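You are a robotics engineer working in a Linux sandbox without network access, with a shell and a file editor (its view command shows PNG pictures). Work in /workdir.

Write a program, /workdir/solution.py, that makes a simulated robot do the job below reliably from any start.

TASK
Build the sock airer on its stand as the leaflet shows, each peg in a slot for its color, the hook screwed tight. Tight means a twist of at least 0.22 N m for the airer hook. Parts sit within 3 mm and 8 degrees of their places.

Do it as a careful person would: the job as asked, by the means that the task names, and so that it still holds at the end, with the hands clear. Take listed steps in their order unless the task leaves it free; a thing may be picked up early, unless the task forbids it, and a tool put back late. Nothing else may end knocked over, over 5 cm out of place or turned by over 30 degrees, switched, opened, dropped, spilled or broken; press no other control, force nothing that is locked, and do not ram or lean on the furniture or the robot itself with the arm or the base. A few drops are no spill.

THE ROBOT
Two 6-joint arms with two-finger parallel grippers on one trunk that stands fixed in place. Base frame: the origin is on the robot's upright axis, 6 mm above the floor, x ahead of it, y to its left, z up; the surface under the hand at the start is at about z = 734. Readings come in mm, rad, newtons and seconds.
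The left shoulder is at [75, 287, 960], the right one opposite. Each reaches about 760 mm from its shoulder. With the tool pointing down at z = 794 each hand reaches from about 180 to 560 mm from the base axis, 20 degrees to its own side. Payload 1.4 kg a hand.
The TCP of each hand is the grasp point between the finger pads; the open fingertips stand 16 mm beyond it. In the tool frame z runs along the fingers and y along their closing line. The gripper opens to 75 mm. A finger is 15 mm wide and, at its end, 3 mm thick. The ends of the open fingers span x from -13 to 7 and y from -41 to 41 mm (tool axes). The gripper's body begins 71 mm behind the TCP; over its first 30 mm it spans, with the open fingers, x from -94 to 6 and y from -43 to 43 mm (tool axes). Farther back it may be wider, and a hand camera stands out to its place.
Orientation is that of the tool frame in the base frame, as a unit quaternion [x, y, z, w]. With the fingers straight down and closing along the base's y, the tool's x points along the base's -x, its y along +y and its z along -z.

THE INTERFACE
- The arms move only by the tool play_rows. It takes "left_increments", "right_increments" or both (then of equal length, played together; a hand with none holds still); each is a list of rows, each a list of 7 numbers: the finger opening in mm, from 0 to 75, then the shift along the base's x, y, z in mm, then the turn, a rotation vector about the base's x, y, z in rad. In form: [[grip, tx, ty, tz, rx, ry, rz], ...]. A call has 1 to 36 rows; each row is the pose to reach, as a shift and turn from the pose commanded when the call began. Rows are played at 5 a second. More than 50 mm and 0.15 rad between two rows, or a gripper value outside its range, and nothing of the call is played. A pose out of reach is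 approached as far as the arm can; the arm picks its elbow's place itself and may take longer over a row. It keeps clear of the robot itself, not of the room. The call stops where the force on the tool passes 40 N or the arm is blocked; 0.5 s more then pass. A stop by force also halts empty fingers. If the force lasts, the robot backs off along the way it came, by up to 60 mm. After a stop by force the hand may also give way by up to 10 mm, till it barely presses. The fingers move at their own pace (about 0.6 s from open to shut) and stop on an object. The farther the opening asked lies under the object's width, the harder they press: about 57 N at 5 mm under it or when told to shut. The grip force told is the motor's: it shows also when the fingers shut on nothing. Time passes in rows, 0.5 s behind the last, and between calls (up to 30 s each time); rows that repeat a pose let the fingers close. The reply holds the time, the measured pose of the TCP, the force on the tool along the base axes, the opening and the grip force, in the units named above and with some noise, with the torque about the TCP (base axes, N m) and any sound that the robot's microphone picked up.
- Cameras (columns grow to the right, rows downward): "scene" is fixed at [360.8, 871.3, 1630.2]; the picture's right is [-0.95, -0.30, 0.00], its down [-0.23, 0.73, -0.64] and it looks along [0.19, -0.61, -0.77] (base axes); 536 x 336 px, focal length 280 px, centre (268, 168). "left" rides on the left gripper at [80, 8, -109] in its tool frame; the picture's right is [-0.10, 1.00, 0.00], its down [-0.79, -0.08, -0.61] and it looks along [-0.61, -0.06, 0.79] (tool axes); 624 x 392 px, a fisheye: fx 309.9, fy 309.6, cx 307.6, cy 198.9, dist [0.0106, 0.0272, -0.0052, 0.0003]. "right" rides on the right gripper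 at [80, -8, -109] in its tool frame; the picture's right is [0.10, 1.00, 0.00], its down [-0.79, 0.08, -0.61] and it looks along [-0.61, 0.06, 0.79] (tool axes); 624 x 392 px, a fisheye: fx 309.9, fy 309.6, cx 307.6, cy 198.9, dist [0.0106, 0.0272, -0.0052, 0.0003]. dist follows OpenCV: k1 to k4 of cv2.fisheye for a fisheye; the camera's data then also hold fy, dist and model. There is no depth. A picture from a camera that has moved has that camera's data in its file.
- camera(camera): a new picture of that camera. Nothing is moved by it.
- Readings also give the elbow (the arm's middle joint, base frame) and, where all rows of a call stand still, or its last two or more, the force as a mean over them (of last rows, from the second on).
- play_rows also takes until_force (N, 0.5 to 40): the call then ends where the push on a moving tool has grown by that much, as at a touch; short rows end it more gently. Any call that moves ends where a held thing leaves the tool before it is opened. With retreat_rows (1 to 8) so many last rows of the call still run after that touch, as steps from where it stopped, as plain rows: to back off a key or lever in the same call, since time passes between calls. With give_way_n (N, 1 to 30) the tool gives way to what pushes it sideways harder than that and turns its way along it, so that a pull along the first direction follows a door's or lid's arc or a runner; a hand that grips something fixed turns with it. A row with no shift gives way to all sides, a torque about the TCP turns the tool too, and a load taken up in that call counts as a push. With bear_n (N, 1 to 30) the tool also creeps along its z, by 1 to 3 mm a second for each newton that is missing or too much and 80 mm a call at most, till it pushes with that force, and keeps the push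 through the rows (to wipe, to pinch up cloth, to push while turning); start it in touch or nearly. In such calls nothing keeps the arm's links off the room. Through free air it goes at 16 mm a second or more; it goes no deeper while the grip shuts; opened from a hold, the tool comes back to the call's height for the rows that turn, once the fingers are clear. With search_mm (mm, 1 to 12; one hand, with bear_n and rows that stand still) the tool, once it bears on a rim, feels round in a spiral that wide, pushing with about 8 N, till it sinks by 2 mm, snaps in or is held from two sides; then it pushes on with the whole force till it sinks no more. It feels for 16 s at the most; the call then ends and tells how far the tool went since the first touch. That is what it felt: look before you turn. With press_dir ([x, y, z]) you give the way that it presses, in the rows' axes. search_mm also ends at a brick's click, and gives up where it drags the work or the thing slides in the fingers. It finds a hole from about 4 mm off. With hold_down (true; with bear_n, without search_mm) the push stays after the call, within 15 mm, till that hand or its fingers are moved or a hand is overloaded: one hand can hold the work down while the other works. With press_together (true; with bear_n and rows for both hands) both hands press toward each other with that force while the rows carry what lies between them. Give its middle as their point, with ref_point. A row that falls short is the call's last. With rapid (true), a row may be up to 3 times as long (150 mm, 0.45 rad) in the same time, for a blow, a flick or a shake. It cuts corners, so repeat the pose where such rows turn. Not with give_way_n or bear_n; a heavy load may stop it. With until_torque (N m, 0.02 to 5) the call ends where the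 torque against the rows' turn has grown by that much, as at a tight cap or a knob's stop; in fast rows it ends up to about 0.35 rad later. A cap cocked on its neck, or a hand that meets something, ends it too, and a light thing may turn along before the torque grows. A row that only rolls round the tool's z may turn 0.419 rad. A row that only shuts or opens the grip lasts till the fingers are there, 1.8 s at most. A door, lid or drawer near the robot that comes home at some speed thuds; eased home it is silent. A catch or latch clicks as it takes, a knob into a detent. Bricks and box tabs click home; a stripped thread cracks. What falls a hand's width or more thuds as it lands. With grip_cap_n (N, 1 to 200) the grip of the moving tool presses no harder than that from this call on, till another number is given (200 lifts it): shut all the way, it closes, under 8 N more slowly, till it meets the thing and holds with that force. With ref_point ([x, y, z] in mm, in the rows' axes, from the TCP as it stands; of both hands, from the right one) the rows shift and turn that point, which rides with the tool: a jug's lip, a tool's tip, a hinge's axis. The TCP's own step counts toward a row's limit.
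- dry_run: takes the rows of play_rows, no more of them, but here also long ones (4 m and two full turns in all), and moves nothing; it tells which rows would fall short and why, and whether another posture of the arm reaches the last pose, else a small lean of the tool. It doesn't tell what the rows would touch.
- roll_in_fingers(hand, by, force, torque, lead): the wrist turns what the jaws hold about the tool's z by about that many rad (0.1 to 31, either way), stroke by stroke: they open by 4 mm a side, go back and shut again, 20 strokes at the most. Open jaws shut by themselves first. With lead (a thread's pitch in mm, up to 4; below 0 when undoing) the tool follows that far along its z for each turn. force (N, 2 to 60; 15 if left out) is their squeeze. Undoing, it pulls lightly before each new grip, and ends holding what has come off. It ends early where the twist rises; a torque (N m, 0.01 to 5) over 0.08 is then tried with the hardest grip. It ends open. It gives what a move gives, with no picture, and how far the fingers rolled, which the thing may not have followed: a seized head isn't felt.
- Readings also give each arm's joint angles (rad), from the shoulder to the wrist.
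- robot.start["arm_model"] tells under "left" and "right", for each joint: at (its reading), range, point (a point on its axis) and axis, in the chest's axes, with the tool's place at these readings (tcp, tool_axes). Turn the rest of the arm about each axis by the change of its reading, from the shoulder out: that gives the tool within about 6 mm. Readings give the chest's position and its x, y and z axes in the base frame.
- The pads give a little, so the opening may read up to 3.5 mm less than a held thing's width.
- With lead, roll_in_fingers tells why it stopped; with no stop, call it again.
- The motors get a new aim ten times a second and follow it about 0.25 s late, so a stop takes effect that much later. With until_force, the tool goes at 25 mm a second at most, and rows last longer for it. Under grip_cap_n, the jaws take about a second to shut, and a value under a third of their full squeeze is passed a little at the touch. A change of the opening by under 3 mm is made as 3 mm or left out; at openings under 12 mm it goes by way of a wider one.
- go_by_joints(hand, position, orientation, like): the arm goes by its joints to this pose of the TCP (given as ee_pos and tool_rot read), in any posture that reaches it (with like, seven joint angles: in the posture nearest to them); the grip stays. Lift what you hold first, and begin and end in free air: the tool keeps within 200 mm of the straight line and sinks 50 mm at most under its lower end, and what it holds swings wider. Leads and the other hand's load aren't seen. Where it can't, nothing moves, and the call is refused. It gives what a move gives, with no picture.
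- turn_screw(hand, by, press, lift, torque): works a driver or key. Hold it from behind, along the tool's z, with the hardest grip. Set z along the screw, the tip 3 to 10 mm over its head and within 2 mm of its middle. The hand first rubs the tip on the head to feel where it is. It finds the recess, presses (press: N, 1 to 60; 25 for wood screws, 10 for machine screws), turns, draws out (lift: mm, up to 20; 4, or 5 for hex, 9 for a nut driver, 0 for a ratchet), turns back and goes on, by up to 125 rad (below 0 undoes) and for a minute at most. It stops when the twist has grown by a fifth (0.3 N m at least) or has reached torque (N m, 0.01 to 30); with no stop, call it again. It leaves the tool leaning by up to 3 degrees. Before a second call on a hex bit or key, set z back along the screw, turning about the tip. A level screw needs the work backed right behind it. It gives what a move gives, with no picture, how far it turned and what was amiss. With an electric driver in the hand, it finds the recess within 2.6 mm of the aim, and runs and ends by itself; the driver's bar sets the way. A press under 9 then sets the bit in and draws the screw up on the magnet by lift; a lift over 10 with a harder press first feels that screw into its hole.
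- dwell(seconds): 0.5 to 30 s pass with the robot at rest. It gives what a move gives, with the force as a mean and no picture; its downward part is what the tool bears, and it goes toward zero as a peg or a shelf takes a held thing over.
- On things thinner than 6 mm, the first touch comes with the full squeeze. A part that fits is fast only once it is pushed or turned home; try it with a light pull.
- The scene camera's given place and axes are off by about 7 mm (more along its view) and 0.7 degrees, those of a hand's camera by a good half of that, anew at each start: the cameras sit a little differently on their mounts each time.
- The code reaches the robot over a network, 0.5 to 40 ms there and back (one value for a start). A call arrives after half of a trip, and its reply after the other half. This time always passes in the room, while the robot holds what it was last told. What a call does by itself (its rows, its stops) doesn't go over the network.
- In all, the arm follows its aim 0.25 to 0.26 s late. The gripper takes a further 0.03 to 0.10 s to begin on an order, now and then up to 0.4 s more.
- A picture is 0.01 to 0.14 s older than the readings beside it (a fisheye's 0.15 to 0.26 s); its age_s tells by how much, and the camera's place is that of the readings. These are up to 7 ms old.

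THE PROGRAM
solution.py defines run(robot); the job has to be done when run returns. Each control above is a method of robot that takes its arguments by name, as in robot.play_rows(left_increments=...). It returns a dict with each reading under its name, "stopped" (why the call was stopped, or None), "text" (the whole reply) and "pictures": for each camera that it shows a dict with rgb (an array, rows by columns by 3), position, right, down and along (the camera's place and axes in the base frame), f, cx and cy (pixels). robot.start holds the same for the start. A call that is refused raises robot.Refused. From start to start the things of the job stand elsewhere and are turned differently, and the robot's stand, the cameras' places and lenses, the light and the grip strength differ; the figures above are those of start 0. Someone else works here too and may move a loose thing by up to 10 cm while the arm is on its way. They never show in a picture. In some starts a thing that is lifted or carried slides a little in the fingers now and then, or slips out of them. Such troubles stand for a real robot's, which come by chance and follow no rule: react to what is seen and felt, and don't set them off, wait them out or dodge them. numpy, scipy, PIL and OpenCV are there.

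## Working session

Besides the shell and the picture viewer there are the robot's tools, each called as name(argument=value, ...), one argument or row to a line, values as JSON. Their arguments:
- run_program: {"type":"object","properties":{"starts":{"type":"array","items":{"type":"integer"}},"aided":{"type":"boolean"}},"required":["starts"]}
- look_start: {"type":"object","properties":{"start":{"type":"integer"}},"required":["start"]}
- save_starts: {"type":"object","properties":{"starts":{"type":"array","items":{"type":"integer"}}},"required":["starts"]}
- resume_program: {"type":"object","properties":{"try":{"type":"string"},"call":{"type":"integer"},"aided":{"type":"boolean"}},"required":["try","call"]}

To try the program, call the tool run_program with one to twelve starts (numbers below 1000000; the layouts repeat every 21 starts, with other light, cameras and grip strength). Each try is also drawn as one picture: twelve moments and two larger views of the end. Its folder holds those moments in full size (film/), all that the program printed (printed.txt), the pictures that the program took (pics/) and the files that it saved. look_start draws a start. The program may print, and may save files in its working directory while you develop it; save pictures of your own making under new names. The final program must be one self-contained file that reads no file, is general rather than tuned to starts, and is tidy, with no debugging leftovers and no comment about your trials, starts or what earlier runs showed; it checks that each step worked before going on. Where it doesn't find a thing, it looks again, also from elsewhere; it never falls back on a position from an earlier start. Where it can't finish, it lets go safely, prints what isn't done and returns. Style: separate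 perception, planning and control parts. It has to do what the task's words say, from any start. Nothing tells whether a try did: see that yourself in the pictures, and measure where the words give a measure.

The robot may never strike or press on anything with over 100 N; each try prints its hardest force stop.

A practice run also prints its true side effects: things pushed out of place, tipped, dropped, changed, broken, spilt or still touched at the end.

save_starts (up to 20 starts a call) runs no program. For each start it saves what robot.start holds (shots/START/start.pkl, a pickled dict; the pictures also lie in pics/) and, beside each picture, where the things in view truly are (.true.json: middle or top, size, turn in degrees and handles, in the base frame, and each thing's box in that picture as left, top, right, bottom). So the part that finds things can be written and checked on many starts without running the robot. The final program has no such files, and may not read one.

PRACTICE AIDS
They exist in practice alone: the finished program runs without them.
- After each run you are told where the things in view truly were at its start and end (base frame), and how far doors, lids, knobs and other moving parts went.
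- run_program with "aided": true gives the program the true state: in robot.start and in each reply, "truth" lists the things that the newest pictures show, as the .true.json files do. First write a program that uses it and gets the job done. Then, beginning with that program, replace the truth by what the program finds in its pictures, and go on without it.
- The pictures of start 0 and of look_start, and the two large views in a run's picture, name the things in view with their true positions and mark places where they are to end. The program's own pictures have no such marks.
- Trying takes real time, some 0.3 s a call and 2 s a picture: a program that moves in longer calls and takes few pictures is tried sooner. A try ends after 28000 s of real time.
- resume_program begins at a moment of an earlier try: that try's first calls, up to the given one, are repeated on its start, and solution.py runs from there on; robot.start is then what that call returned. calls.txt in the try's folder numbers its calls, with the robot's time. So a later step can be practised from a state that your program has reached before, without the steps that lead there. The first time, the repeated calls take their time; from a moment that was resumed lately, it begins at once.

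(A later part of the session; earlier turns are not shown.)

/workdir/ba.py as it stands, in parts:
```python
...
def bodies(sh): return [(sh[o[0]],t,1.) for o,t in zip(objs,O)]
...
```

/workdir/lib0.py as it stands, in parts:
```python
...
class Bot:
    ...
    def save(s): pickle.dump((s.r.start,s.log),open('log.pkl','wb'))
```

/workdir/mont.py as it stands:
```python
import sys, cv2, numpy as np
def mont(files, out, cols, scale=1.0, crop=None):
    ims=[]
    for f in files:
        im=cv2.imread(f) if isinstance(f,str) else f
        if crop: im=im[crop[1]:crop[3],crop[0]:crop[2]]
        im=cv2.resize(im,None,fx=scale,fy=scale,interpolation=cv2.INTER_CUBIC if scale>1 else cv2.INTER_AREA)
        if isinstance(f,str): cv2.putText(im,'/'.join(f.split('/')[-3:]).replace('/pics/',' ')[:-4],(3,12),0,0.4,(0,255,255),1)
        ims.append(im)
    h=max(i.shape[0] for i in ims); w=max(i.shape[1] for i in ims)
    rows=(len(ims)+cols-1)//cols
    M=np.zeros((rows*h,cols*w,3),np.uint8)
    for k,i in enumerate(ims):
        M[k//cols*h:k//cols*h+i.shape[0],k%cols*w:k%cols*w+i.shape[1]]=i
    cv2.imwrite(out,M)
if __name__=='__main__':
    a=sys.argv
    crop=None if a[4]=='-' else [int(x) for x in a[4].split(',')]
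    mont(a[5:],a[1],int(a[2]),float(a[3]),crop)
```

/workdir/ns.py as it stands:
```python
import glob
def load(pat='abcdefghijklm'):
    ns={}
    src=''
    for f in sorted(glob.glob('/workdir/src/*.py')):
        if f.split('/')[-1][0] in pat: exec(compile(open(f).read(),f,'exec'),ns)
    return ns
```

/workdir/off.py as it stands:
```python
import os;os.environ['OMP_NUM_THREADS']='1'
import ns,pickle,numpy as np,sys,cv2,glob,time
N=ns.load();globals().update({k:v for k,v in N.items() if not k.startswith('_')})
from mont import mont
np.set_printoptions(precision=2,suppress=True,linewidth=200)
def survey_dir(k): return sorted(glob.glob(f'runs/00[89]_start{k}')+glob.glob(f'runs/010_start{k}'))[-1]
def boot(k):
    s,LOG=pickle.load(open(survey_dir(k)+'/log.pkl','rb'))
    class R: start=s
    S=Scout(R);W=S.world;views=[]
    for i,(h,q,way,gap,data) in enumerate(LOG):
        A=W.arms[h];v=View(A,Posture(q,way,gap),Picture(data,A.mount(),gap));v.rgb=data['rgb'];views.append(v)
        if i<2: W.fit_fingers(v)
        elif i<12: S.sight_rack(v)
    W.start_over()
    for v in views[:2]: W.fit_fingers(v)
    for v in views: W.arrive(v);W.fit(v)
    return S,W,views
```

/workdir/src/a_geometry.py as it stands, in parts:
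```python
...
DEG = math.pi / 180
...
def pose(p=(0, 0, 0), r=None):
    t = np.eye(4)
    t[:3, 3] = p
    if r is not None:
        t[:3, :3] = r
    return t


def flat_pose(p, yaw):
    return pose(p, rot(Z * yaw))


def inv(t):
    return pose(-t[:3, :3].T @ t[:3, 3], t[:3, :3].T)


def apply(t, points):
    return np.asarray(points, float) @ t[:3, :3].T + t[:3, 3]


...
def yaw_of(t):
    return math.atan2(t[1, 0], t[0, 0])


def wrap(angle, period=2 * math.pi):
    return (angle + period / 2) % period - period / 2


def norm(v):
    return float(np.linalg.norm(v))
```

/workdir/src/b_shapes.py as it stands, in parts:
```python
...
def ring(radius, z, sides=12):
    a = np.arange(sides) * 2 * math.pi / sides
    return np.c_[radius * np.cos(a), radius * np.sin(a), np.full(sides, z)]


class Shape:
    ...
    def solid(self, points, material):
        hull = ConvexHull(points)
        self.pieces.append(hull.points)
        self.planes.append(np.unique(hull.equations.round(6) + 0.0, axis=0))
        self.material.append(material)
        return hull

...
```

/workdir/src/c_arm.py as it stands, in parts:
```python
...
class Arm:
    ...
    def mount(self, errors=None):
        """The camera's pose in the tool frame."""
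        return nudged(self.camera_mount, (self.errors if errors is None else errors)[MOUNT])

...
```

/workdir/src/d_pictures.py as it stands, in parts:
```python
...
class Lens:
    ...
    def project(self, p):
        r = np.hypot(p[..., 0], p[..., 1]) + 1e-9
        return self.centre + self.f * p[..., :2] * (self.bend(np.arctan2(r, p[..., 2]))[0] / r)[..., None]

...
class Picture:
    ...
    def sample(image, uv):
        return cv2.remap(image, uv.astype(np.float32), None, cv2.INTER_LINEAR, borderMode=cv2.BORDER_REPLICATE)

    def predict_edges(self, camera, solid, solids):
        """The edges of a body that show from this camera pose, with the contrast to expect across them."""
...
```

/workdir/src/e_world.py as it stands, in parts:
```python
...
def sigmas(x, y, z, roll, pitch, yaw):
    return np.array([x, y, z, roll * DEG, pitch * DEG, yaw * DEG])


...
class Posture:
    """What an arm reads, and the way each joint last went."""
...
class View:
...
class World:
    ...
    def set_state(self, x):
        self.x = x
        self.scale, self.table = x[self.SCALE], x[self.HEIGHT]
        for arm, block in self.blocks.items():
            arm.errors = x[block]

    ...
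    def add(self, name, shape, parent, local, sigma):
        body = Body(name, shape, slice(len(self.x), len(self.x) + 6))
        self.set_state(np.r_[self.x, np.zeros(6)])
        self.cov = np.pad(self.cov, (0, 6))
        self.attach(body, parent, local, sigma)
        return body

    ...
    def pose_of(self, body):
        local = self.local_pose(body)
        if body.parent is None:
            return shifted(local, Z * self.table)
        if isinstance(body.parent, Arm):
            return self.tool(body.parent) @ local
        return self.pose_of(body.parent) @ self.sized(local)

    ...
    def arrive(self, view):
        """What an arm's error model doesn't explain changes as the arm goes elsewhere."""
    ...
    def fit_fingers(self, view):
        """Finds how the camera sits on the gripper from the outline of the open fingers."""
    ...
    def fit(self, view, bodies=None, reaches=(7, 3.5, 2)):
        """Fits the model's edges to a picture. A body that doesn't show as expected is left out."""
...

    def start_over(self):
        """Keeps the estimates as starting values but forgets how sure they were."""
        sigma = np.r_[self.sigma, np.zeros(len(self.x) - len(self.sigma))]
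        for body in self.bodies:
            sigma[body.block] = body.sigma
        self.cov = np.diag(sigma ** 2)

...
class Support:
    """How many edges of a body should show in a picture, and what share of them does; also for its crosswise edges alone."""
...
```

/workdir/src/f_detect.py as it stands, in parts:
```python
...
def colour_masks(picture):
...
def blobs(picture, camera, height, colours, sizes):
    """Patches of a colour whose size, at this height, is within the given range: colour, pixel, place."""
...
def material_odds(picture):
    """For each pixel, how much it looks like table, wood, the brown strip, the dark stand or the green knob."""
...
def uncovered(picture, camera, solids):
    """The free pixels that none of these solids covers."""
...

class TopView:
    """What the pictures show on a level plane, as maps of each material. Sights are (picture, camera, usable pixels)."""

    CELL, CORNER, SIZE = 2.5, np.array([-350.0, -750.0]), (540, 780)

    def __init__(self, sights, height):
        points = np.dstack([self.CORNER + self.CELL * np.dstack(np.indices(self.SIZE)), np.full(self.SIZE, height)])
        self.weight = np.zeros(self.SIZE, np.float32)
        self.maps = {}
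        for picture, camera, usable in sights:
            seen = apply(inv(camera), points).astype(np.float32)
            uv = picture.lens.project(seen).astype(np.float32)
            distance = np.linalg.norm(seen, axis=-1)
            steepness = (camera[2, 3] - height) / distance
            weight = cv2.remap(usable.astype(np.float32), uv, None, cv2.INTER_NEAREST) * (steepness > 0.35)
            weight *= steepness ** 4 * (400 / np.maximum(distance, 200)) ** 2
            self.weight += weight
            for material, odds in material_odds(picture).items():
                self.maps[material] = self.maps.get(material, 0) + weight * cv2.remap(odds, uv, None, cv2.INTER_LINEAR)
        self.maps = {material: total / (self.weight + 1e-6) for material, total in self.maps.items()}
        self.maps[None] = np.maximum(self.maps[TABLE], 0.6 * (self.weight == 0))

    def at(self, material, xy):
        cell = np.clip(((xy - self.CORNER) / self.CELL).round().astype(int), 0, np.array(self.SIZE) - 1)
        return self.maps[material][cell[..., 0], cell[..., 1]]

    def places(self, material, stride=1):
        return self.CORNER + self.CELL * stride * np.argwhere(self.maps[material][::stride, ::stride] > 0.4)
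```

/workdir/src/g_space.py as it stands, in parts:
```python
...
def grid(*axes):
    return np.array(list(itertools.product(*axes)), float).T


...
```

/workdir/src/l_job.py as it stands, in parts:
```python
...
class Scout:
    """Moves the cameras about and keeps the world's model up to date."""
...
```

View /workdir/v/a.png

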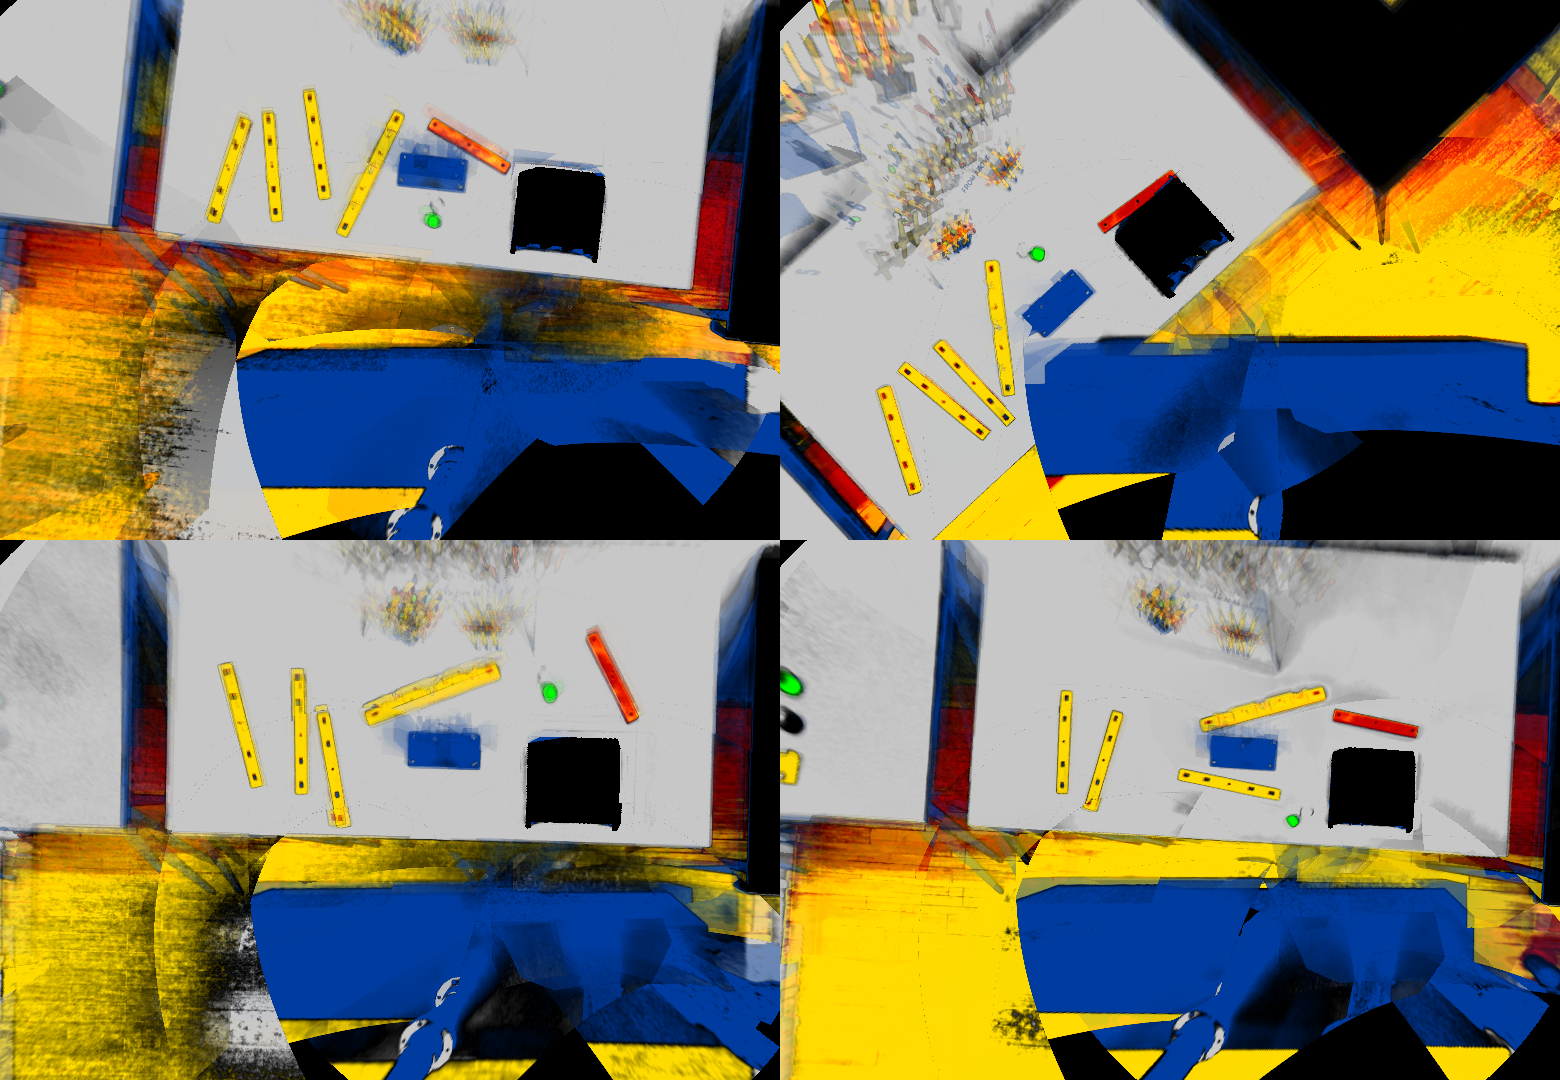

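```bash
cd /workdir && python3 - <<'E'
import re
s=open('src/f_detect.py').read()
s=s[:s.index('class TopView:')]
s+='''class TopView:
    """What the pictures show on a level plane, as maps of each material. Sights are (picture, camera, usable pixels)."""

    CELL = 2.5

    def __init__(self, sights, height, low=(-350, -750), high=(1000, 1200)):
        self.corner = np.array(low, float)
        self.size = np.ceil((high - self.corner) / self.CELL).astype(int)
        self.xy = self.corner + self.CELL * np.dstack(np.indices(self.size))
        points = np.dstack([self.xy, np.full(self.size, height)]).astype(np.float32)
        self.weight = np.zeros(self.size, np.float32)
        totals = dict.fromkeys((TABLE, WOOD, BROWN, DARK, GREEN), 0)
        for picture, camera, usable in sights:
            seen = apply(inv(camera), points).astype(np.float32)
            uv = picture.lens.project(seen).astype(np.float32)
            distance = np.linalg.norm(seen, axis=-1)
            steepness = (camera[2, 3] - height) / distance
            weight = cv2.remap(usable.astype(np.float32), uv, None, cv2.INTER_NEAREST) * (steepness > 0.35)
            weight *= steepness ** 4 * (400 / np.maximum(distance, 200)) ** 2
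            self.weight += weight
            for material, odds in material_odds(picture).items():
                totals[material] = totals[material] + weight * cv2.remap(odds, uv, None, cv2.INTER_LINEAR)
        self.maps = {material: total / (self.weight + 1e-6) for material, total in totals.items()}
        self.maps[None] = np.maximum(self.maps[TABLE], 0.6 * (self.weight == 0))

    def at(self, material, places):
        """Places are complex numbers: x + 1j * y."""
        i, j = (np.clip(((v - c) / self.CELL).round().astype(int), 0, n - 1)
                for v, c, n in zip((places.real, places.imag), self.corner, self.size))
        return self.maps[material][i, j]

    def match(self, material, length, width):
        """The best place for a rectangle of this material with bare table around it: score, pose on the table."""
        along, ends, sides = np.linspace(-1, 1, 14)[:, None] * (length / 2 - 5), np.array([[-1], [1]]), np.array([-1j, 1j])
        across = np.array([-1j, 0, 1j]) * (width / 2 - 5)
        inside, beside = (along + sides * (width / 2 - 4)).ravel(), (along + sides * (width / 2 + 8)).ravel()
        tips, beyond = (ends * (length / 2 + d) + across for d in (-5, 6))

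        def scores(centres, yaws):
            def mean(kind, points):
                return self.at(kind, centres[:, None] + np.exp(1j * yaws)[:, None] * points).mean(1)

            return (mean(material, inside) ** 2 * mean(None, beside) * (0.5 + 0.5 * mean(None, beyond.ravel()))
                    * (0.3 + 0.7 * mean(material, tips[0]) * mean(material, tips[1])))

        window = int(2 * width / self.CELL)
        likely = (cv2.blur(self.maps[material], (5, 5)) > 0.45) & (cv2.blur(self.maps[None], (window, window)) > 0.2)
        centres = self.xy[::2, ::2][likely[::2, ::2]] @ (1, 1j)
        if not len(centres):
            return 0.0, None
        coarse = [(values.max(), centres[values.argmax()], yaw) for yaw in np.arange(0, 180, 2.5) * DEG
                  for values in [scores(centres, np.full(len(centres), yaw))]]
        _, centre, yaw = max(coarse, key=lambda entry: entry[0])
        dx, dy, turn = grid(np.arange(-8, 9), np.arange(-8, 9), np.arange(-8, 9) * 0.4 * DEG)
        values = scores(centre + dx + 1j * dy, yaw + turn)
        weights = (values / (values.max() + 1e-9)) ** 30 + 1e-12
        dx, dy, turn = (np.average(v, weights=weights) for v in (dx, dy, turn))
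        return values.max(), flat_pose((centre.real + dx, centre.imag + dy, 0), yaw + turn)

    def erase(self, t, length, width):
        local = (self.xy - t[:2, 3]) @ t[:2, :2]
        covered = np.all(np.abs(local) < (length / 2 + 4, width / 2 + 4), axis=-1)
        for material, values in self.maps.items():
            values[covered] = 0.6 if material is None else 0
'''
open('src/f_detect.py','w').write(s)
g=open('src/g_space.py').read()
m=re.search(r"def grid\(\*axes\):\n.*\n\n\n",g);g=g.replace(m.group(0),'');open('src/g_space.py','w').write(g)
a=open('src/a_geometry.py').read().rstrip()+'\n\n\n'+m.group(0).rstrip()+'\n';open('src/a_geometry.py','w').write(a)
E
cat > t10.py <<'E'
from off import *
import json
for k in map(int,sys.argv[1:]):
    S,W,views=boot(k);t1=time.time()
    sol=[W.solid(b) for b in W.bodies]
    T=TopView([(v.picture,W.camera(v),uncovered(v.picture,W.camera(v),sol)) for v in views],W.table+8)
    out=[];s=W.scale
    for name,sh,mat in (('stand',STAND,DARK),('spine',SPINE,WOOD),('bar',BAR,WOOD),('bar',BAR,WOOD),('bar',BAR,WOOD),('cover',COVER,BROWN),('x',BAR,WOOD),('x',COVER,BROWN),('x',STAND,DARK)):
        L,Wd=(sh.high-sh.low)[:2]*s
        sc,t=T.match(mat,L,Wd)
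        if name!='x' and t is not None:
            T.erase(t,L,Wd);b=W.add(name,sh,None,t,sigmas(4,4,0.15,0.2,0.05,1.5))
        out.append('%s %.2f'%(name,sc))
    t2=time.time()
    for v in views[2:]: W.arrive(v);W.fit(v)
    s1=W.scale
    W.start_over()
    for v in views[:2]: W.fit_fingers(v)
    for v in views: W.arrive(v);W.fit(v)
    tr={o['name']:o for f in glob.glob(f'shots/{k}/pics/*.true.json') for o in (lambda d:d if isinstance(d,list) else d.get('things',[]))(json.load(open(f)))}
    print(k,' '.join(out),'| scale %.3f %.3f %.3f t %.1f %.1f'%(s,s1,W.scale,t2-t1,time.time()-t2))
    print('   ',' '.join('%s(%d,%d,%d)%d/%d'%(b.name[:2],*W.pose_of(b)[:2,3],wrap(yaw_of(W.pose_of(b)),math.pi)/DEG,sum(v.support[b].share>0.4 for v in views if b in v.support),sum(b in v.support for v in views)) for b in W.bodies if b.name!='peg'))
    pickle.dump((W.x,W.cov,[(b.name,b.local) for b in W.bodies]),open(f'v/w{k}.pkl','wb'))
E
(python3 t10.py 0 1 2 3 4 5 6 7 8 9 10 > v/o1.txt 2>&1 &  python3 t10.py 11 12 13 14 15 16 17 18 19 20 > v/o2.txt 2>&1; wait); cat v/o1.txt v/o2.txt
```

```text
0 stand 0.37 spine 0.59 bar 0.74 bar 0.71 bar 0.51 cover 0.31 x 0.05 x 0.08 x 0.30 | scale 0.989 0.994 0.995 t 2.9 13.3
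    ra(452,-199,83)21/24 st(568,116,83)20/22 sp(562,272,-25)16/18 ba(582,517,4)13/14 ba(637,406,8)16/17 ba(574,626,-18)15/16 co(634,24,59)20/22
1 stand 0.47 spine 0.57 bar 0.80 bar 0.66 bar 0.58 cover 0.48 x 0.21 x 0.04 x 0.11 | scale 0.980 0.982 0.979 t 2.6 12.4
    ra(384,-232,84)20/20 st(497,81,84)19/19 sp(564,333,0)19/19 ba(555,597,-30)17/17 ba(593,445,-11)17/17 ba(480,227,11)16/16 co(586,-68,88)22/22
2 stand 0.61 spine 0.43 bar 0.51 bar 0.35 bar 0.36 cover 0.31 x 0.24 x 0.12 x 0.12 | scale 0.951 0.954 0.953 t 2.9 13.8
    ra(365,-179,-87)21/21 st(432,148,-87)16/16 sp(391,331,-15)15/15 ba(425,434,0)13/13 ba(504,664,32)14/14 ba(531,495,4)16/16 co(730,-84,6)24/24
3 stand 0.80 spine 0.83 bar 0.91 bar 0.94 bar 0.76 cover 0.54 x 0.24 x 0.08 x 0.29 | scale 1.001 1.002 1.002 t 3.2 15.0
    ra(400,212,-47)22/22 st(238,505,-47)13/13 sp(177,648,7)12/13 ba(-4,786,50)9/11 ba(41,712,43)8/9 ba(-98,897,17)9/10 co(495,304,-53)15/15
4 stand 0.39 spine 0.48 bar 0.76 bar 0.89 bar 0.71 cover 0.31 x 0.13 x 0.13 x 0.11 | scale 1.077 1.082 1.081 t 3.0 14.0
    ra(371,-164,-84)21/21 st(418,168,-84)16/16 sp(392,312,29)14/14 ba(412,669,-1)14/14 ba(337,576,5)11/11 ba(369,506,-4)12/13 co(509,-216,-80)16/16
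5 stand 0.55 spine 0.55 bar 0.88 bar 0.89 bar 0.63 cover 0.55 x 0.06 x 0.05 x 0.22 | scale 1.069 1.067 1.067 t 2.8 13.6
    ra(413,-140,89)22/22 st(494,184,89)20/20 sp(483,356,-18)17/17 ba(513,547,-5)17/17 ba(511,477,-5)17/17 ba(585,680,26)14/14 co(741,-152,-52)22/22
6 stand 0.48 spine 0.49 bar 0.55 bar 0.52 bar 0.38 cover 0.41 x 0.13 x 0.00 x 0.27 | scale 0.932 0.930 0.930 t 2.4 13.5
    ra(382,-156,83)20/20 st(497,157,83)17/17 sp(486,363,5)15/16 ba(457,447,-8)13/13 ba(553,601,-12)16/16 ba(616,506,-13)17/17 co(687,-212,15)20/21
7 stand 0.40 spine 0.52 bar 0.87 bar 0.89 bar 0.87 cover 0.62 x 0.11 x 0.04 x 0.20 | scale 0.959 0.961 0.961 t 3.0 14.1
    ra(447,-185,-83)22/22 st(492,148,-83)17/17 sp(463,251,20)15/15 ba(376,586,5)11/11 ba(451,518,5)12/12 ba(457,462,6)12/12 co(618,-86,-62)24/24
8 stand 0.40 spine 0.63 bar 0.67 bar 0.64 bar 0.64 cover 0.70 x 0.18 x 0.03 x 0.11 | scale 0.916 0.917 0.917 t 2.6 15.6
    ra(413,-147,83)21/21 st(531,164,83)18/18 sp(591,425,11)17/17 ba(576,525,-6)17/17 ba(508,282,12)14/14 ba(643,615,15)16/16 co(574,-205,74)21/21
9 stand 0.53 spine 0.32 bar 0.61 bar 0.59 bar 0.23 cover 0.36 x 0.06 x 0.02 x 0.10 | scale 1.043 1.048 1.049 t 4.2 21.6
    ra(381,-233,87)21/21 st(472,90,88)19/20 sp(389,363,9)9/15 ba(522,588,13)17/17 ba(507,446,0)16/16 ba(599,150,-69)11/22 co(656,-335,26)23/24
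10 stand 0.61 spine 0.40 bar 0.56 bar 0.51 bar 0.46 cover 0.58 x 0.17 x 0.02 x 0.09 | scale 0.941 0.945 0.946 t 3.4 16.8
    ra(381,-149,85)20/21 st(488,170,85)17/17 sp(468,422,-5)14/15 ba(426,375,-5)12/12 ba(517,515,-17)14/15 ba(473,661,-23)15/16 co(623,-224,82)23/24
11 stand 0.58 spine 0.67 bar 0.93 bar 0.80 bar 0.59 cover 0.90 x 0.19 x 0.10 x 0.08 | scale 0.934 0.936 0.936 t 3.0 12.4
    ra(364,-276,83)19/19 st(481,37,83)17/17 sp(465,277,-8)16/16 ba(341,39,64)15/15 ba(527,370,-8)16/16 ba(657,414,-9)17/17 co(546,-246,71)21/21
12 stand 0.56 spine 0.60 bar 0.72 bar 0.66 bar 0.61 cover 0.39 x 0.15 x 0.09 x 0.07 | scale 0.963 0.964 0.962 t 2.3 8.7
    ra(459,-176,-89)15/15 st(533,150,-88)12/12 sp(474,290,43)13/13 ba(498,448,4)13/13 ba(556,512,1)10/10 ba(532,600,-2)11/11 co(654,-172,59)14/14
13 stand 0.42 spine 0.53 bar 0.63 bar 0.66 bar 0.60 cover 0.37 x 0.09 x 0.04 x 0.23 | scale 0.941 0.944 0.943 t 2.2 13.0
    ra(481,-287,87)20/20 st(573,35,88)19/20 sp(568,223,14)19/19 ba(540,323,-8)15/15 ba(514,462,10)14/14 ba(569,391,-2)16/16 co(432,45,65)14/15
14 stand 0.63 spine 0.60 bar 0.81 bar 0.82 bar 0.69 cover 0.59 x 0.11 x 0.05 x 0.11 | scale 1.023 1.024 1.023 t 3.0 14.6
    ra(493,-239,89)24/24 st(576,85,89)20/20 sp(576,232,14)19/19 ba(559,487,-1)16/16 ba(577,351,-8)19/19 ba(666,583,-10)17/17 co(521,-462,-11)19/19
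15 stand 0.55 spine 0.38 bar 0.88 bar 0.90 bar 0.85 cover 0.85 x 0.21 x 0.04 x 0.07 | scale 0.934 0.936 0.937 t 2.5 13.8
    ra(365,-278,86)19/19 st(466,41,86)17/17 sp(575,-9,-74)22/22 ba(492,487,-2)14/14 ba(386,76,78)17/17 ba(446,389,-16)12/12 co(540,-290,77)20/20
16 stand 0.43 spine 0.38 bar 0.44 bar 0.49 bar 0.38 cover 0.65 x 0.21 x 0.14 x 0.30 | scale 0.954 0.956 0.955 t 3.6 15.4
    ra(472,-260,83)22/23 st(588,52,83)20/21 sp(582,228,-6)18/19 ba(605,402,-3)16/17 ba(639,324,-7)18/19 ba(636,555,-18)15/15 co(640,-210,80)24/25
17 stand 0.67 spine 0.52 bar 0.77 bar 0.67 bar 0.38 cover 0.72 x 0.13 x 0.09 x 0.07 | scale 0.987 0.986 0.986 t 2.9 21.8
    ra(392,-62,-84)21/21 st(443,269,-84)17/17 sp(396,452,0)6/16 ba(466,585,25)16/17 ba(477,703,-7)18/18 ba(574,295,-81)6/24 co(600,-11,-39)23/23
18 stand 0.65 spine 0.57 bar 0.85 bar 0.86 bar 0.62 cover 0.54 x 0.23 x 0.03 x 0.12 | scale 1.008 1.009 1.010 t 2.7 10.9
    ra(382,-215,87)15/15 st(478,106,87)11/11 sp(471,357,-1)10/10 ba(492,235,22)9/9 ba(507,484,-15)9/9 ba(472,403,-2)11/11 co(584,20,-88)14/14
19 stand 0.49 spine 0.40 bar 0.46 bar 0.46 bar 0.51 cover 0.65 x 0.13 x 0.02 x 0.04 | scale 1.024 1.023 1.022 t 3.3 13.6
    ra(415,-303,87)20/20 st(511,17,87)19/19 sp(527,248,-8)18/18 ba(565,166,-2)19/19 ba(509,332,4)16/16 ba(510,486,-18)14/14 co(654,-293,-10)21/21
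20 stand 0.70 spine 0.72 bar 0.77 bar 0.71 bar 0.69 cover 0.55 x 0.18 x 0.06 x 0.08 | scale 0.949 0.950 0.950 t 3.1 10.7
    ra(344,-235,85)14/14 st(452,82,85)10/10 sp(461,302,1)10/10 ba(516,465,-7)9/9 ba(567,374,-1)10/10 ba(579,543,-13)9/9 co(574,-122,-68)14/14
```

```bash
cd /workdir && python3 - <<'E'
import json,glob
f=sorted(glob.glob('shots/0/pics/*.true.json'));print(f)
d=json.load(open(f[-1]));print(type(d))
for o in (d if isinstance(d,list) else d.values()): print(str(o)[:330])
E
cat > t11.py <<'E'
from off import *
ims=[]
for k in map(int,sys.argv[1:]):
    s,LOG=pickle.load(open(survey_dir(k)+'/log.pkl','rb'))
    best=[]
    for h,q,way,gap,data in LOG:
        A=Arm(s,h);ax=np.array([data['right'],data['down'],data['along']]).T
        P=Picture(data,inv(A.fk(q))@pose(data['position'],ax),gap)
        m=colour_masks(P)[GREEN].astype(np.uint8);n,l,st,c=cv2.connectedComponentsWithStats(m)
        if n>1:
            i=1+st[1:,4].argmax();u,v=c[i].astype(int)
            if 60<u<560 and 50<v<330 and st[i,4]<2500: best.append((st[i,4],data['rgb'][v-50:v+50,u-60:u+60,::-1]))
    best.sort(key=lambda x:-x[0]);ims+=[b[1] for b in best[:2]]
mont(ims,'v/a.png',4,3)
E
python3 t11.py 0 3 4 7 11 13
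```

```text
['shots/0/pics/000_left.true.json', 'shots/0/pics/000_right.true.json', 'shots/0/pics/000_scene.true.json']
<class 'dict'>
0.0
[{'name': 'airer spine', 'centre': [574.0, 265.0, 758.0], 'size': [334.0, 28.0, 47.0], 'yaw': -25.0, 'tilt': 0, 'foot_top_z': [734.0, 781.0], 'box': [232, 155, 299, 209]}, {'name': 'cross bar', 'centre': [584.0, 619.0, 740.0], 'size': [268.0, 28.0, 12.0], 'yaw': -18.0, 'tilt': 0, 'foot_top_z': [734.0, 746.0], 'box': [192, 238, 2
```

View /workdir/v/a.png

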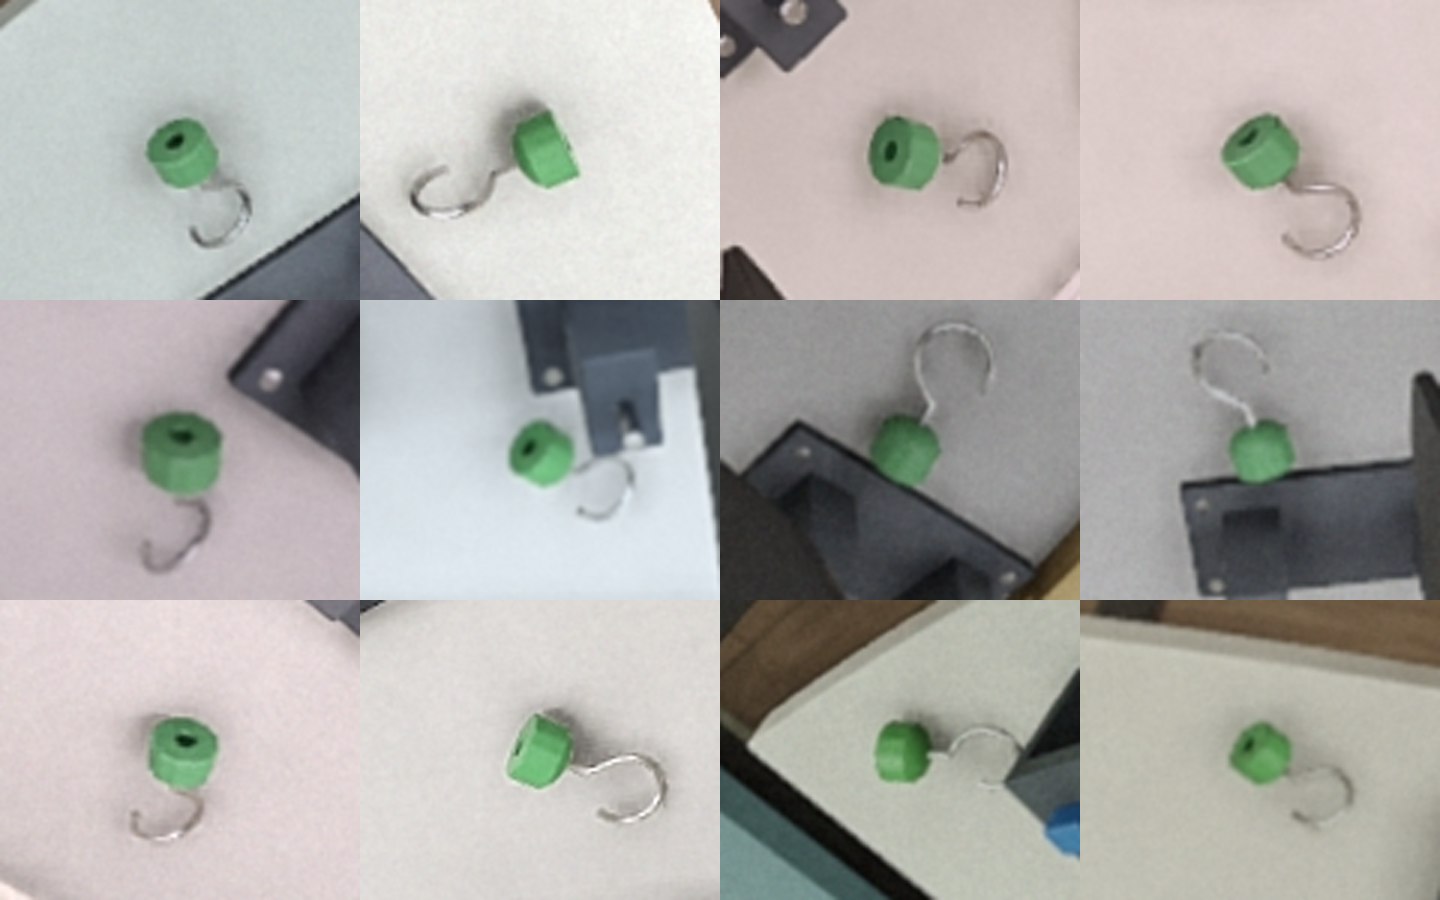

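```bash
cd /workdir && python3 - <<'E'
import json,glob
for k in list(range(0,21)):
    T={}
    for f in sorted(glob.glob(f'shots/{k}/pics/*.true.json')):
        d=json.load(open(f))
        for v in d.values():
            if isinstance(v,list):
                for o in v: T[o['name']]=o
    if k==0: print(T.keys()); print({a:b for a,b in T['yellow clothes peg'].items()} if 'yellow clothes peg' in T else '')
    for n,o in T.items():
        if 'hook' in n: print(k,{a:b for a,b in o.items() if a not in('box','name')})
E
```

```text
dict_keys(['airer spine', 'cross bar', 'cover strip', 'red hanging peg', 'yellow hanging peg', 'blue hanging peg'])
```

```bash
cd /workdir && python3 - <<'E'
s=open('src/f_detect.py').read()
s=s.replace('''    def match(self, material, length, width):
        """The best place for a rectangle of this material with bare table around it: score, pose on the table."""
''','''    def matches(self, material, length, width, most=4):
        """Poses on the table for a rectangle of this material with bare table around it, the likeliest first."""
''')
i=s.index("        if not len(centres):\n            return 0.0, None");j=s.index("    def erase(")
s=s[:i]+'''        yaws = np.arange(0, 180, 2.5) * DEG
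        table = np.array([scores(centres, np.full(len(centres), yaw)) for yaw in yaws])
        for _ in range(most):
            if table.max(initial=0) < 0.1:
                return
            k, i = np.unravel_index(table.argmax(), table.shape)
            table[np.outer(np.abs(wrap(yaws - yaws[k], math.pi)) < 0.3, np.abs(centres - centres[i]) < 0.8 * STRIP_WIDTH)] = 0
            dx, dy, turn = grid(np.arange(-8, 9), np.arange(-8, 9), np.arange(-8, 9) * 0.4 * DEG)
            values = scores(centres[i] + dx + 1j * dy, yaws[k] + turn)
            dx, dy, turn = (np.average(v, weights=(values / values.max()) ** 30) for v in (dx, dy, turn))
            yield flat_pose((centres[i].real + dx, centres[i].imag + dy, 0), yaws[k] + turn)

'''+s[j:]
open('src/f_detect.py','w').write(s)
s=open('src/e_world.py').read()
s=s.replace('''    def start_over(self):''','''    def save(self):
        return self.x.copy(), self.cov.copy(), [(body, body.parent, body.local) for body in self.bodies]

    def restore(self, saved):
        x, cov, places = saved
        self.set_state(np.pad(x, (0, len(self.x) - len(x))))
        self.cov = np.pad(cov, (0, len(self.x) - len(x)))
        self.bodies = [body for body, _, _ in places]
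        for body, parent, local in places:
            body.parent, body.local = parent, local

    def start_over(self):''')
open('src/e_world.py','w').write(s)
E
cat > t10.py <<'E'
from off import *
def sights(W,views):
    sol=[W.solid(b) for b in W.bodies]
    return [(v.picture,W.camera(v),uncovered(v.picture,W.camera(v),sol)) for v in views]
def best_views(W,body,views,n=3):
    sol=[W.solid(b) for b in W.bodies];me=W.solid(body)
    def worth(v):
        c=W.camera(v);d=c[:3,3]-me[1][:3,3]
        return len(v.picture.predict_edges(c,me,sol).point)*d[2]/norm(d)**2
    return sorted(views,key=worth)[::-1][:n]
for k in map(int,sys.argv[1:]):
    S,W,views=boot(k);t1=time.time()
    views=views[:18]+views[24:28]
    out=[]
    for rnd,kinds in enumerate(([('stand',STAND,DARK)],[('cover',COVER,BROWN),('spine',SPINE,WOOD)]+[('bar',BAR,WOOD)]*3)):
      T=TopView(sights(W,views),W.table+8)
      for name,sh,mat in kinds:
        L,Wd=(sh.high-sh.low)[:2]*W.scale
        for t in T.matches(mat,L,Wd):
            saved=W.save();b=W.add(name,sh,None,t,sigmas(4,4,0.15,0.2,0.05,1.5))
            vs=best_views(W,b,views)
            for v in vs: W.arrive(v);W.fit(v,[b])
            sup=[v.support.get(b,Support()) for v in vs]
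            a=sum(s.count*s.share for s in sup)/max(1,sum(s.count for s in sup));c=sum(s.cross_count*s.cross_share for s in sup)/max(1,sum(s.cross_count for s in sup))
            ok=a>0.6 and c>0.55
            out.append('%s%s %.2f/%.2f'%(name[:2],'' if ok else '!',a,c))
            if ok: T.erase(t,L,Wd);break
            W.restore(saved)
    print(k,' '.join(out),'t %.1f'%(time.time()-t1))
E
(python3 t10.py 0 1 2 3 4 5 6 7 8 9 10 > v/o1.txt 2>&1 &  python3 t10.py 11 12 13 14 15 16 17 18 19 20 > v/o2.txt 2>&1; wait); cat v/o1.txt v/o2.txt
```

```text
0 st 0.76/0.66 co 0.92/0.95 sp 0.92/0.94 ba 0.91/0.84 ba 0.97/0.95 ba 0.86/0.86 t 5.4
1 st 0.79/0.70 co 0.99/0.97 sp 0.88/0.92 ba 0.94/0.93 ba 0.81/0.72 ba 0.89/0.83 t 5.0
2 st 0.83/0.73 co 0.87/0.93 sp 0.87/0.81 ba 0.85/0.84 ba 0.83/0.82 ba 0.86/0.79 t 5.7
3 st 0.89/0.83 co 0.88/0.89 sp 0.89/0.85 ba 0.83/0.73 ba 0.92/0.88 ba! 0.52/0.07 ba! 0.45/0.01 ba! 0.23/0.05 ba! 0.43/0.12 t 6.4
4 st 0.85/0.76 co! 0.25/0.10 co! 0.22/0.10 co! 0.17/0.09 sp 0.85/0.92 ba 0.91/0.85 ba 0.86/0.76 ba 0.88/0.78 t 6.1
5 st 0.83/0.72 co 0.98/0.97 sp 0.98/0.93 ba 0.91/0.85 ba 0.91/0.89 ba 0.92/0.90 t 5.5
6 st 0.81/0.72 co 0.90/0.97 sp 0.85/0.89 ba 0.88/0.82 ba 0.92/0.90 ba 0.94/0.87 t 4.6
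7 st 0.86/0.77 co 0.99/1.00 sp 0.94/0.93 ba 0.85/0.73 ba 0.89/0.81 ba 0.85/0.82 t 4.7
8 st 0.81/0.77 co 0.99/0.94 sp 0.89/0.92 ba 0.87/0.82 ba 0.87/0.88 ba 0.94/0.91 t 5.3
9 st 0.83/0.73 co 0.97/0.96 sp 0.92/0.84 ba 0.82/0.79 ba 0.83/0.77 ba 0.91/0.88 t 4.3
10 st 0.82/0.72 co 0.99/1.00 sp 0.89/0.92 ba 0.87/0.84 ba 0.87/0.86 ba 0.95/0.95 t 4.3
11 st 0.85/0.77 co 0.94/0.95 sp 0.95/0.93 ba 0.96/0.90 ba 0.91/0.84 ba 0.91/0.88 t 6.2
12 st 0.86/0.78 co 0.95/0.88 sp 0.89/0.87 ba 0.86/0.79 ba 0.91/0.84 ba 0.91/0.93 t 4.7
13 st 0.89/0.83 co 0.94/0.93 sp 0.93/0.92 ba 0.84/0.75 ba 0.86/0.80 ba 0.89/0.82 t 5.5
14 st 0.88/0.81 co 0.91/0.94 sp 0.93/0.91 ba 0.88/0.82 ba 0.91/0.85 ba 0.96/0.96 t 5.4
15 st 0.82/0.72 co 0.99/0.98 sp 0.94/0.90 ba 0.90/0.82 ba 0.89/0.82 ba 0.83/0.80 t 4.6
16 st 0.81/0.72 co 0.97/0.97 sp 0.88/0.94 ba 0.91/0.86 ba 0.95/0.92 ba 0.95/0.89 t 4.7
17 st 0.85/0.76 co 0.93/0.99 sp 0.95/0.87 ba 0.88/0.85 ba 0.81/0.78 ba 0.95/0.93 t 5.2
18 st 0.83/0.76 co 0.97/0.90 sp 0.83/0.94 ba 0.81/0.75 ba 0.90/0.86 ba 0.86/0.76 t 4.7
19 st 0.90/0.84 co 0.90/0.94 sp 0.92/0.95 ba 0.88/0.84 ba 0.85/0.80 ba 0.93/0.88 t 4.8
20 st 0.80/0.69 co 0.98/0.94 sp 0.89/0.83 ba 0.86/0.79 ba 0.81/0.77 ba 0.90/0.85 t 4.2
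```

```bash
cd /workdir && cat >> off.py <<'E'
def quick(k):
    s,LOG=pickle.load(open(survey_dir(k)+'/log.pkl','rb'))
    class R: start=s
    S=Scout(R);W=S.world;views=[]
    x,cov,bs=pickle.load(open(f'v/w{k}.pkl','rb'));cols=iter(RACK_SLOTS)
    for name,local in bs:
        sh={'rack':RACK,'stand':STAND,'spine':SPINE,'bar':BAR,'cover':COVER}.get(name) or PEGS[next(cols)[1]]
        b=W.add(name,sh,W.bodies[0] if name=='peg' else None,local,ON_TABLE)
    W.set_state(x);W.cov=cov
    for h,q,way,gap,data in LOG:
        A=W.arms[h];v=View(A,Posture(q,way,gap),Picture(data,A.mount(),gap));v.rgb=data['rgb'];views.append(v)
    return S,W,views
E
cat > t12.py <<'E'
from off import *
from scipy.optimize import least_squares
ims=[]
for k in map(int,sys.argv[1:]):
    S,W,views=quick(k);obs=[]
    for v in views:
        W.arrive(v);W.fit(v,reaches=(3,2));c=W.camera(v)
        for col,px,pl in blobs(v.picture,c,W.table+14,[GREEN],(15,40)):
            if 60<px[0]<560 and 40<px[1]<330: obs.append((v,c,px,pl))
    med=np.median([o[3] for o in obs],0);obs=[o for o in obs if norm(o[3]-med)<15]
    obs.sort(key=lambda o:norm(o[1][:3,3]-o[3]));obs=obs[:9]
    # silhouette points
    sil=[]
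    for v,c,px,pl in obs:
        a=np.arange(48)*2*math.pi/48;d=np.c_[np.cos(a),np.sin(a)];r=np.arange(0,30,0.25)
        uv=px+r[None,:,None]*d[:,None];L=v.picture.sample(v.picture.light,uv);g=L[...,0]
        f=v.picture.sample(v.picture.features,uv)[...,2];pts=[]
        for i in range(48):
            j=np.argmax(f[i]>-0.18)
            if j<16 or j>105: continue
            lo,hi=g[i,j-12],g[i,j+10]
            if hi<0.5 or lo>0.3: continue
            jj=j-12+np.argmax(g[i,j-12:]>(lo+hi)/2);pts.append(uv[i,jj]-0.125*d[i])
        sil.append(np.array(pts).reshape(-1,2))
    def T(p): return pose(p[:3],rot(Z*p[3])@rot(Y*(math.pi/2+p[4])))
    def res(p):
        P=apply(T(p),np.r_[ring(p[5],0,36),ring(p[5],p[6],36),ring(p[7],p[8],36)]*W.scale);out=[]
        for (v,c,px,pl),s in zip(obs,sil):
            h=ConvexHull(v.picture.lens.project(apply(inv(c),P))).equations;e=(s@h[:,:2].T+h[:,2]).max(1);out.append(e)
        return np.r_[np.concatenate(out),(p[7]-7)*0.1,(p[8]-23)*0.1]
    rs=[least_squares(res,np.r_[med[:2]-8*np.array([math.cos(y),math.sin(y)]),W.table+15,y,0.2,15,16,7,23],loss='soft_l1',f_scale=0.5,x_scale=[1,1,1,.05,.05,1,1,1,1],max_nfev=30) for y in np.arange(6)*1.047]
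    rs.sort(key=lambda r:r.cost);p=rs[0].x
    print(k,'costs',np.array([r.cost for r in rs]),'xy',p[:2],'z %.1f yaw %.0f tilt %.1f'%((p[2]-W.table)/W.scale,p[3]/DEG,p[4]/DEG),p[5:])
    gx,gz=np.meshgrid(np.arange(-30,30,0.2),np.arange(90,-10,-0.2));P=apply(T(p),np.dstack([0*gx,gx,gz])*W.scale)
    acc=0
    obs.sort(key=lambda o:-(o[1][2,3]-o[3][2])/norm(o[1][:3,3]-o[3])**1.5)
    for v,c,px,pl in obs[:3]: acc=acc+v.picture.sample(v.picture.rgb,v.picture.lens.project(apply(inv(c),P)))/3
    im=np.clip(acc[...,::-1]*220,0,255).astype(np.uint8).copy()
    for z in range(0,90,10): cv2.line(im,(0,450-5*z),(12,450-5*z),(0,0,255));cv2.putText(im,str(z),(14,454-5*z),0,0.35,(0,0,255))
    for x in range(-20,30,10): cv2.line(im,(150+5*x,0),(150+5*x,12),(0,0,255))
    ims.append(im)
mont(ims,'v/a.png',5,1)
E
python3 t12.py 0 3 11 13 15
```

```text
0 costs [ 4.    7.45 24.11 29.54 34.14 44.24] xy [433.02 114.82] z 17.0 yaw -10 tilt 10.7 [14.92 15.23  9.72 20.49]
3 costs [11.2  12.06 23.4  23.4  40.99 42.27] xy [358.8  544.12] z 16.7 yaw 73 tilt 12.8 [14.71 15.18 10.56 20.01]
11 costs [ 7.95  8.47  8.49 27.01 29.62 48.58] xy [595.87  13.09] z 15.9 yaw 24 tilt 9.4 [14.79 15.88  7.   21.08]Traceback (most recent call last):
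  File "/workdir/t12.py", line 31, in <module>
    rs=[least_squares(res,np.r_[med[:2]-8*np.array([math.cos(y),math.sin(y)]),W.table+15,y,0.2,15,16,7,23],loss='soft_l1',f_scale=0.5,x_scale=[1,1,1,.05,.05,1,1,1,1],max_nfev=30) for y in np.arange(6)*1.047]
        ~~~~~~~~~~~~~^^^^^^^^^^^^^^^^^^^^^^^^^^^^^^^^^^^^^^^^^^^^^^^^^^^^^^^^^^^^^^^^^^^^^^^^^^^^^^^^^^^^^^^^^^^^^^^^^^^^^^^^^^^^^^^^^^^^^^^^^^^^^^^^^^^^^^^^^^^^^^^^^^^^^^^^^^^^^
    return func(*args, **kwargs)
    vector_fun = VectorFunction(
        fun_wrapped,
    ...<6 lines>...
        workers=workers
    )
    self._update_fun()
    ~~~~~~~~~~~~~~~~^^
    self.f = self.fun_wrapped(xp_copy(self.x))
             ~~~~~~~~~~~~~~~~^^^^^^^^^^^^^^^^^
    return np.atleast_1d(self.fun(x))
                         ~~~~~~~~^^^
    return self.f(x, *self.args, **self.kwargs)
           ~~~~~~^^^^^^^^^^^^^^^^^^^^^^^^^^^^^^
  File "/workdir/t12.py", line 30, in res
    return np.r_[np.concatenate(out),(p[7]-7)*0.1,(p[8]-23)*0.1]
                 ~~~~~~~~~~~~~~^^^^^
ValueError: need at least one array to concatenate
```

View /workdir/v/a.png

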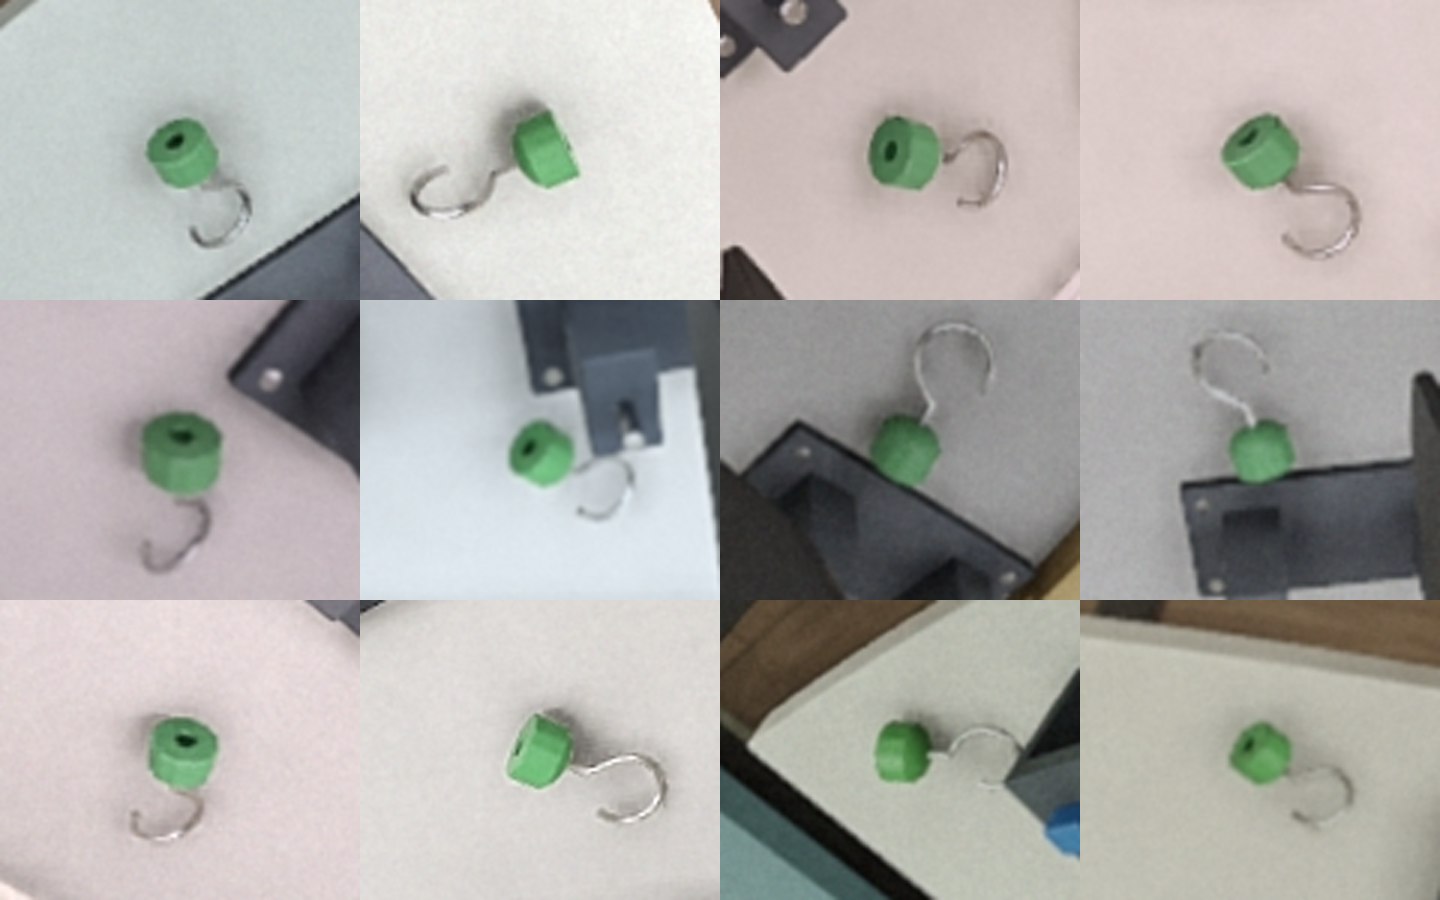

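```bash
cd /workdir && sed -i 's/med=np.median(\[o\[3\] for o in obs\],0);/med=max((o[3] for o in obs),key=lambda p:sum(norm(p-o[3])<8 for o in obs));/' t12.py && python3 t12.py 0 3 11 13 15
```

```text
0 costs [ 4.    7.39 24.11 29.54 34.14 44.24] xy [433.02 114.82] z 17.0 yaw -10 tilt 10.7 [14.92 15.23  9.72 20.49]
3 costs [11.2  12.06 23.4  23.4  40.99 42.27] xy [358.8  544.12] z 16.7 yaw 73 tilt 12.8 [14.71 15.18 10.56 20.01]
11 costs [ 7.95  8.39  8.49 24.6  27.01 29.62] xy [595.87  13.09] z 15.9 yaw 24 tilt 9.4 [14.79 15.88  6.99 21.09]
13 costs [10.66 14.24 16.28 18.83 19.18 24.3 ] xy [ 371.58 -503.53] z 18.3 yaw 51 tilt 13.1 [15.07 14.27 10.76 19.05]
15 costs [16.23 33.29 80.29 84.67 94.85 97.51] xy [289.91 -75.66] z 17.1 yaw 306 tilt 9.0 [14.95 15.85  8.26 21.41]
```

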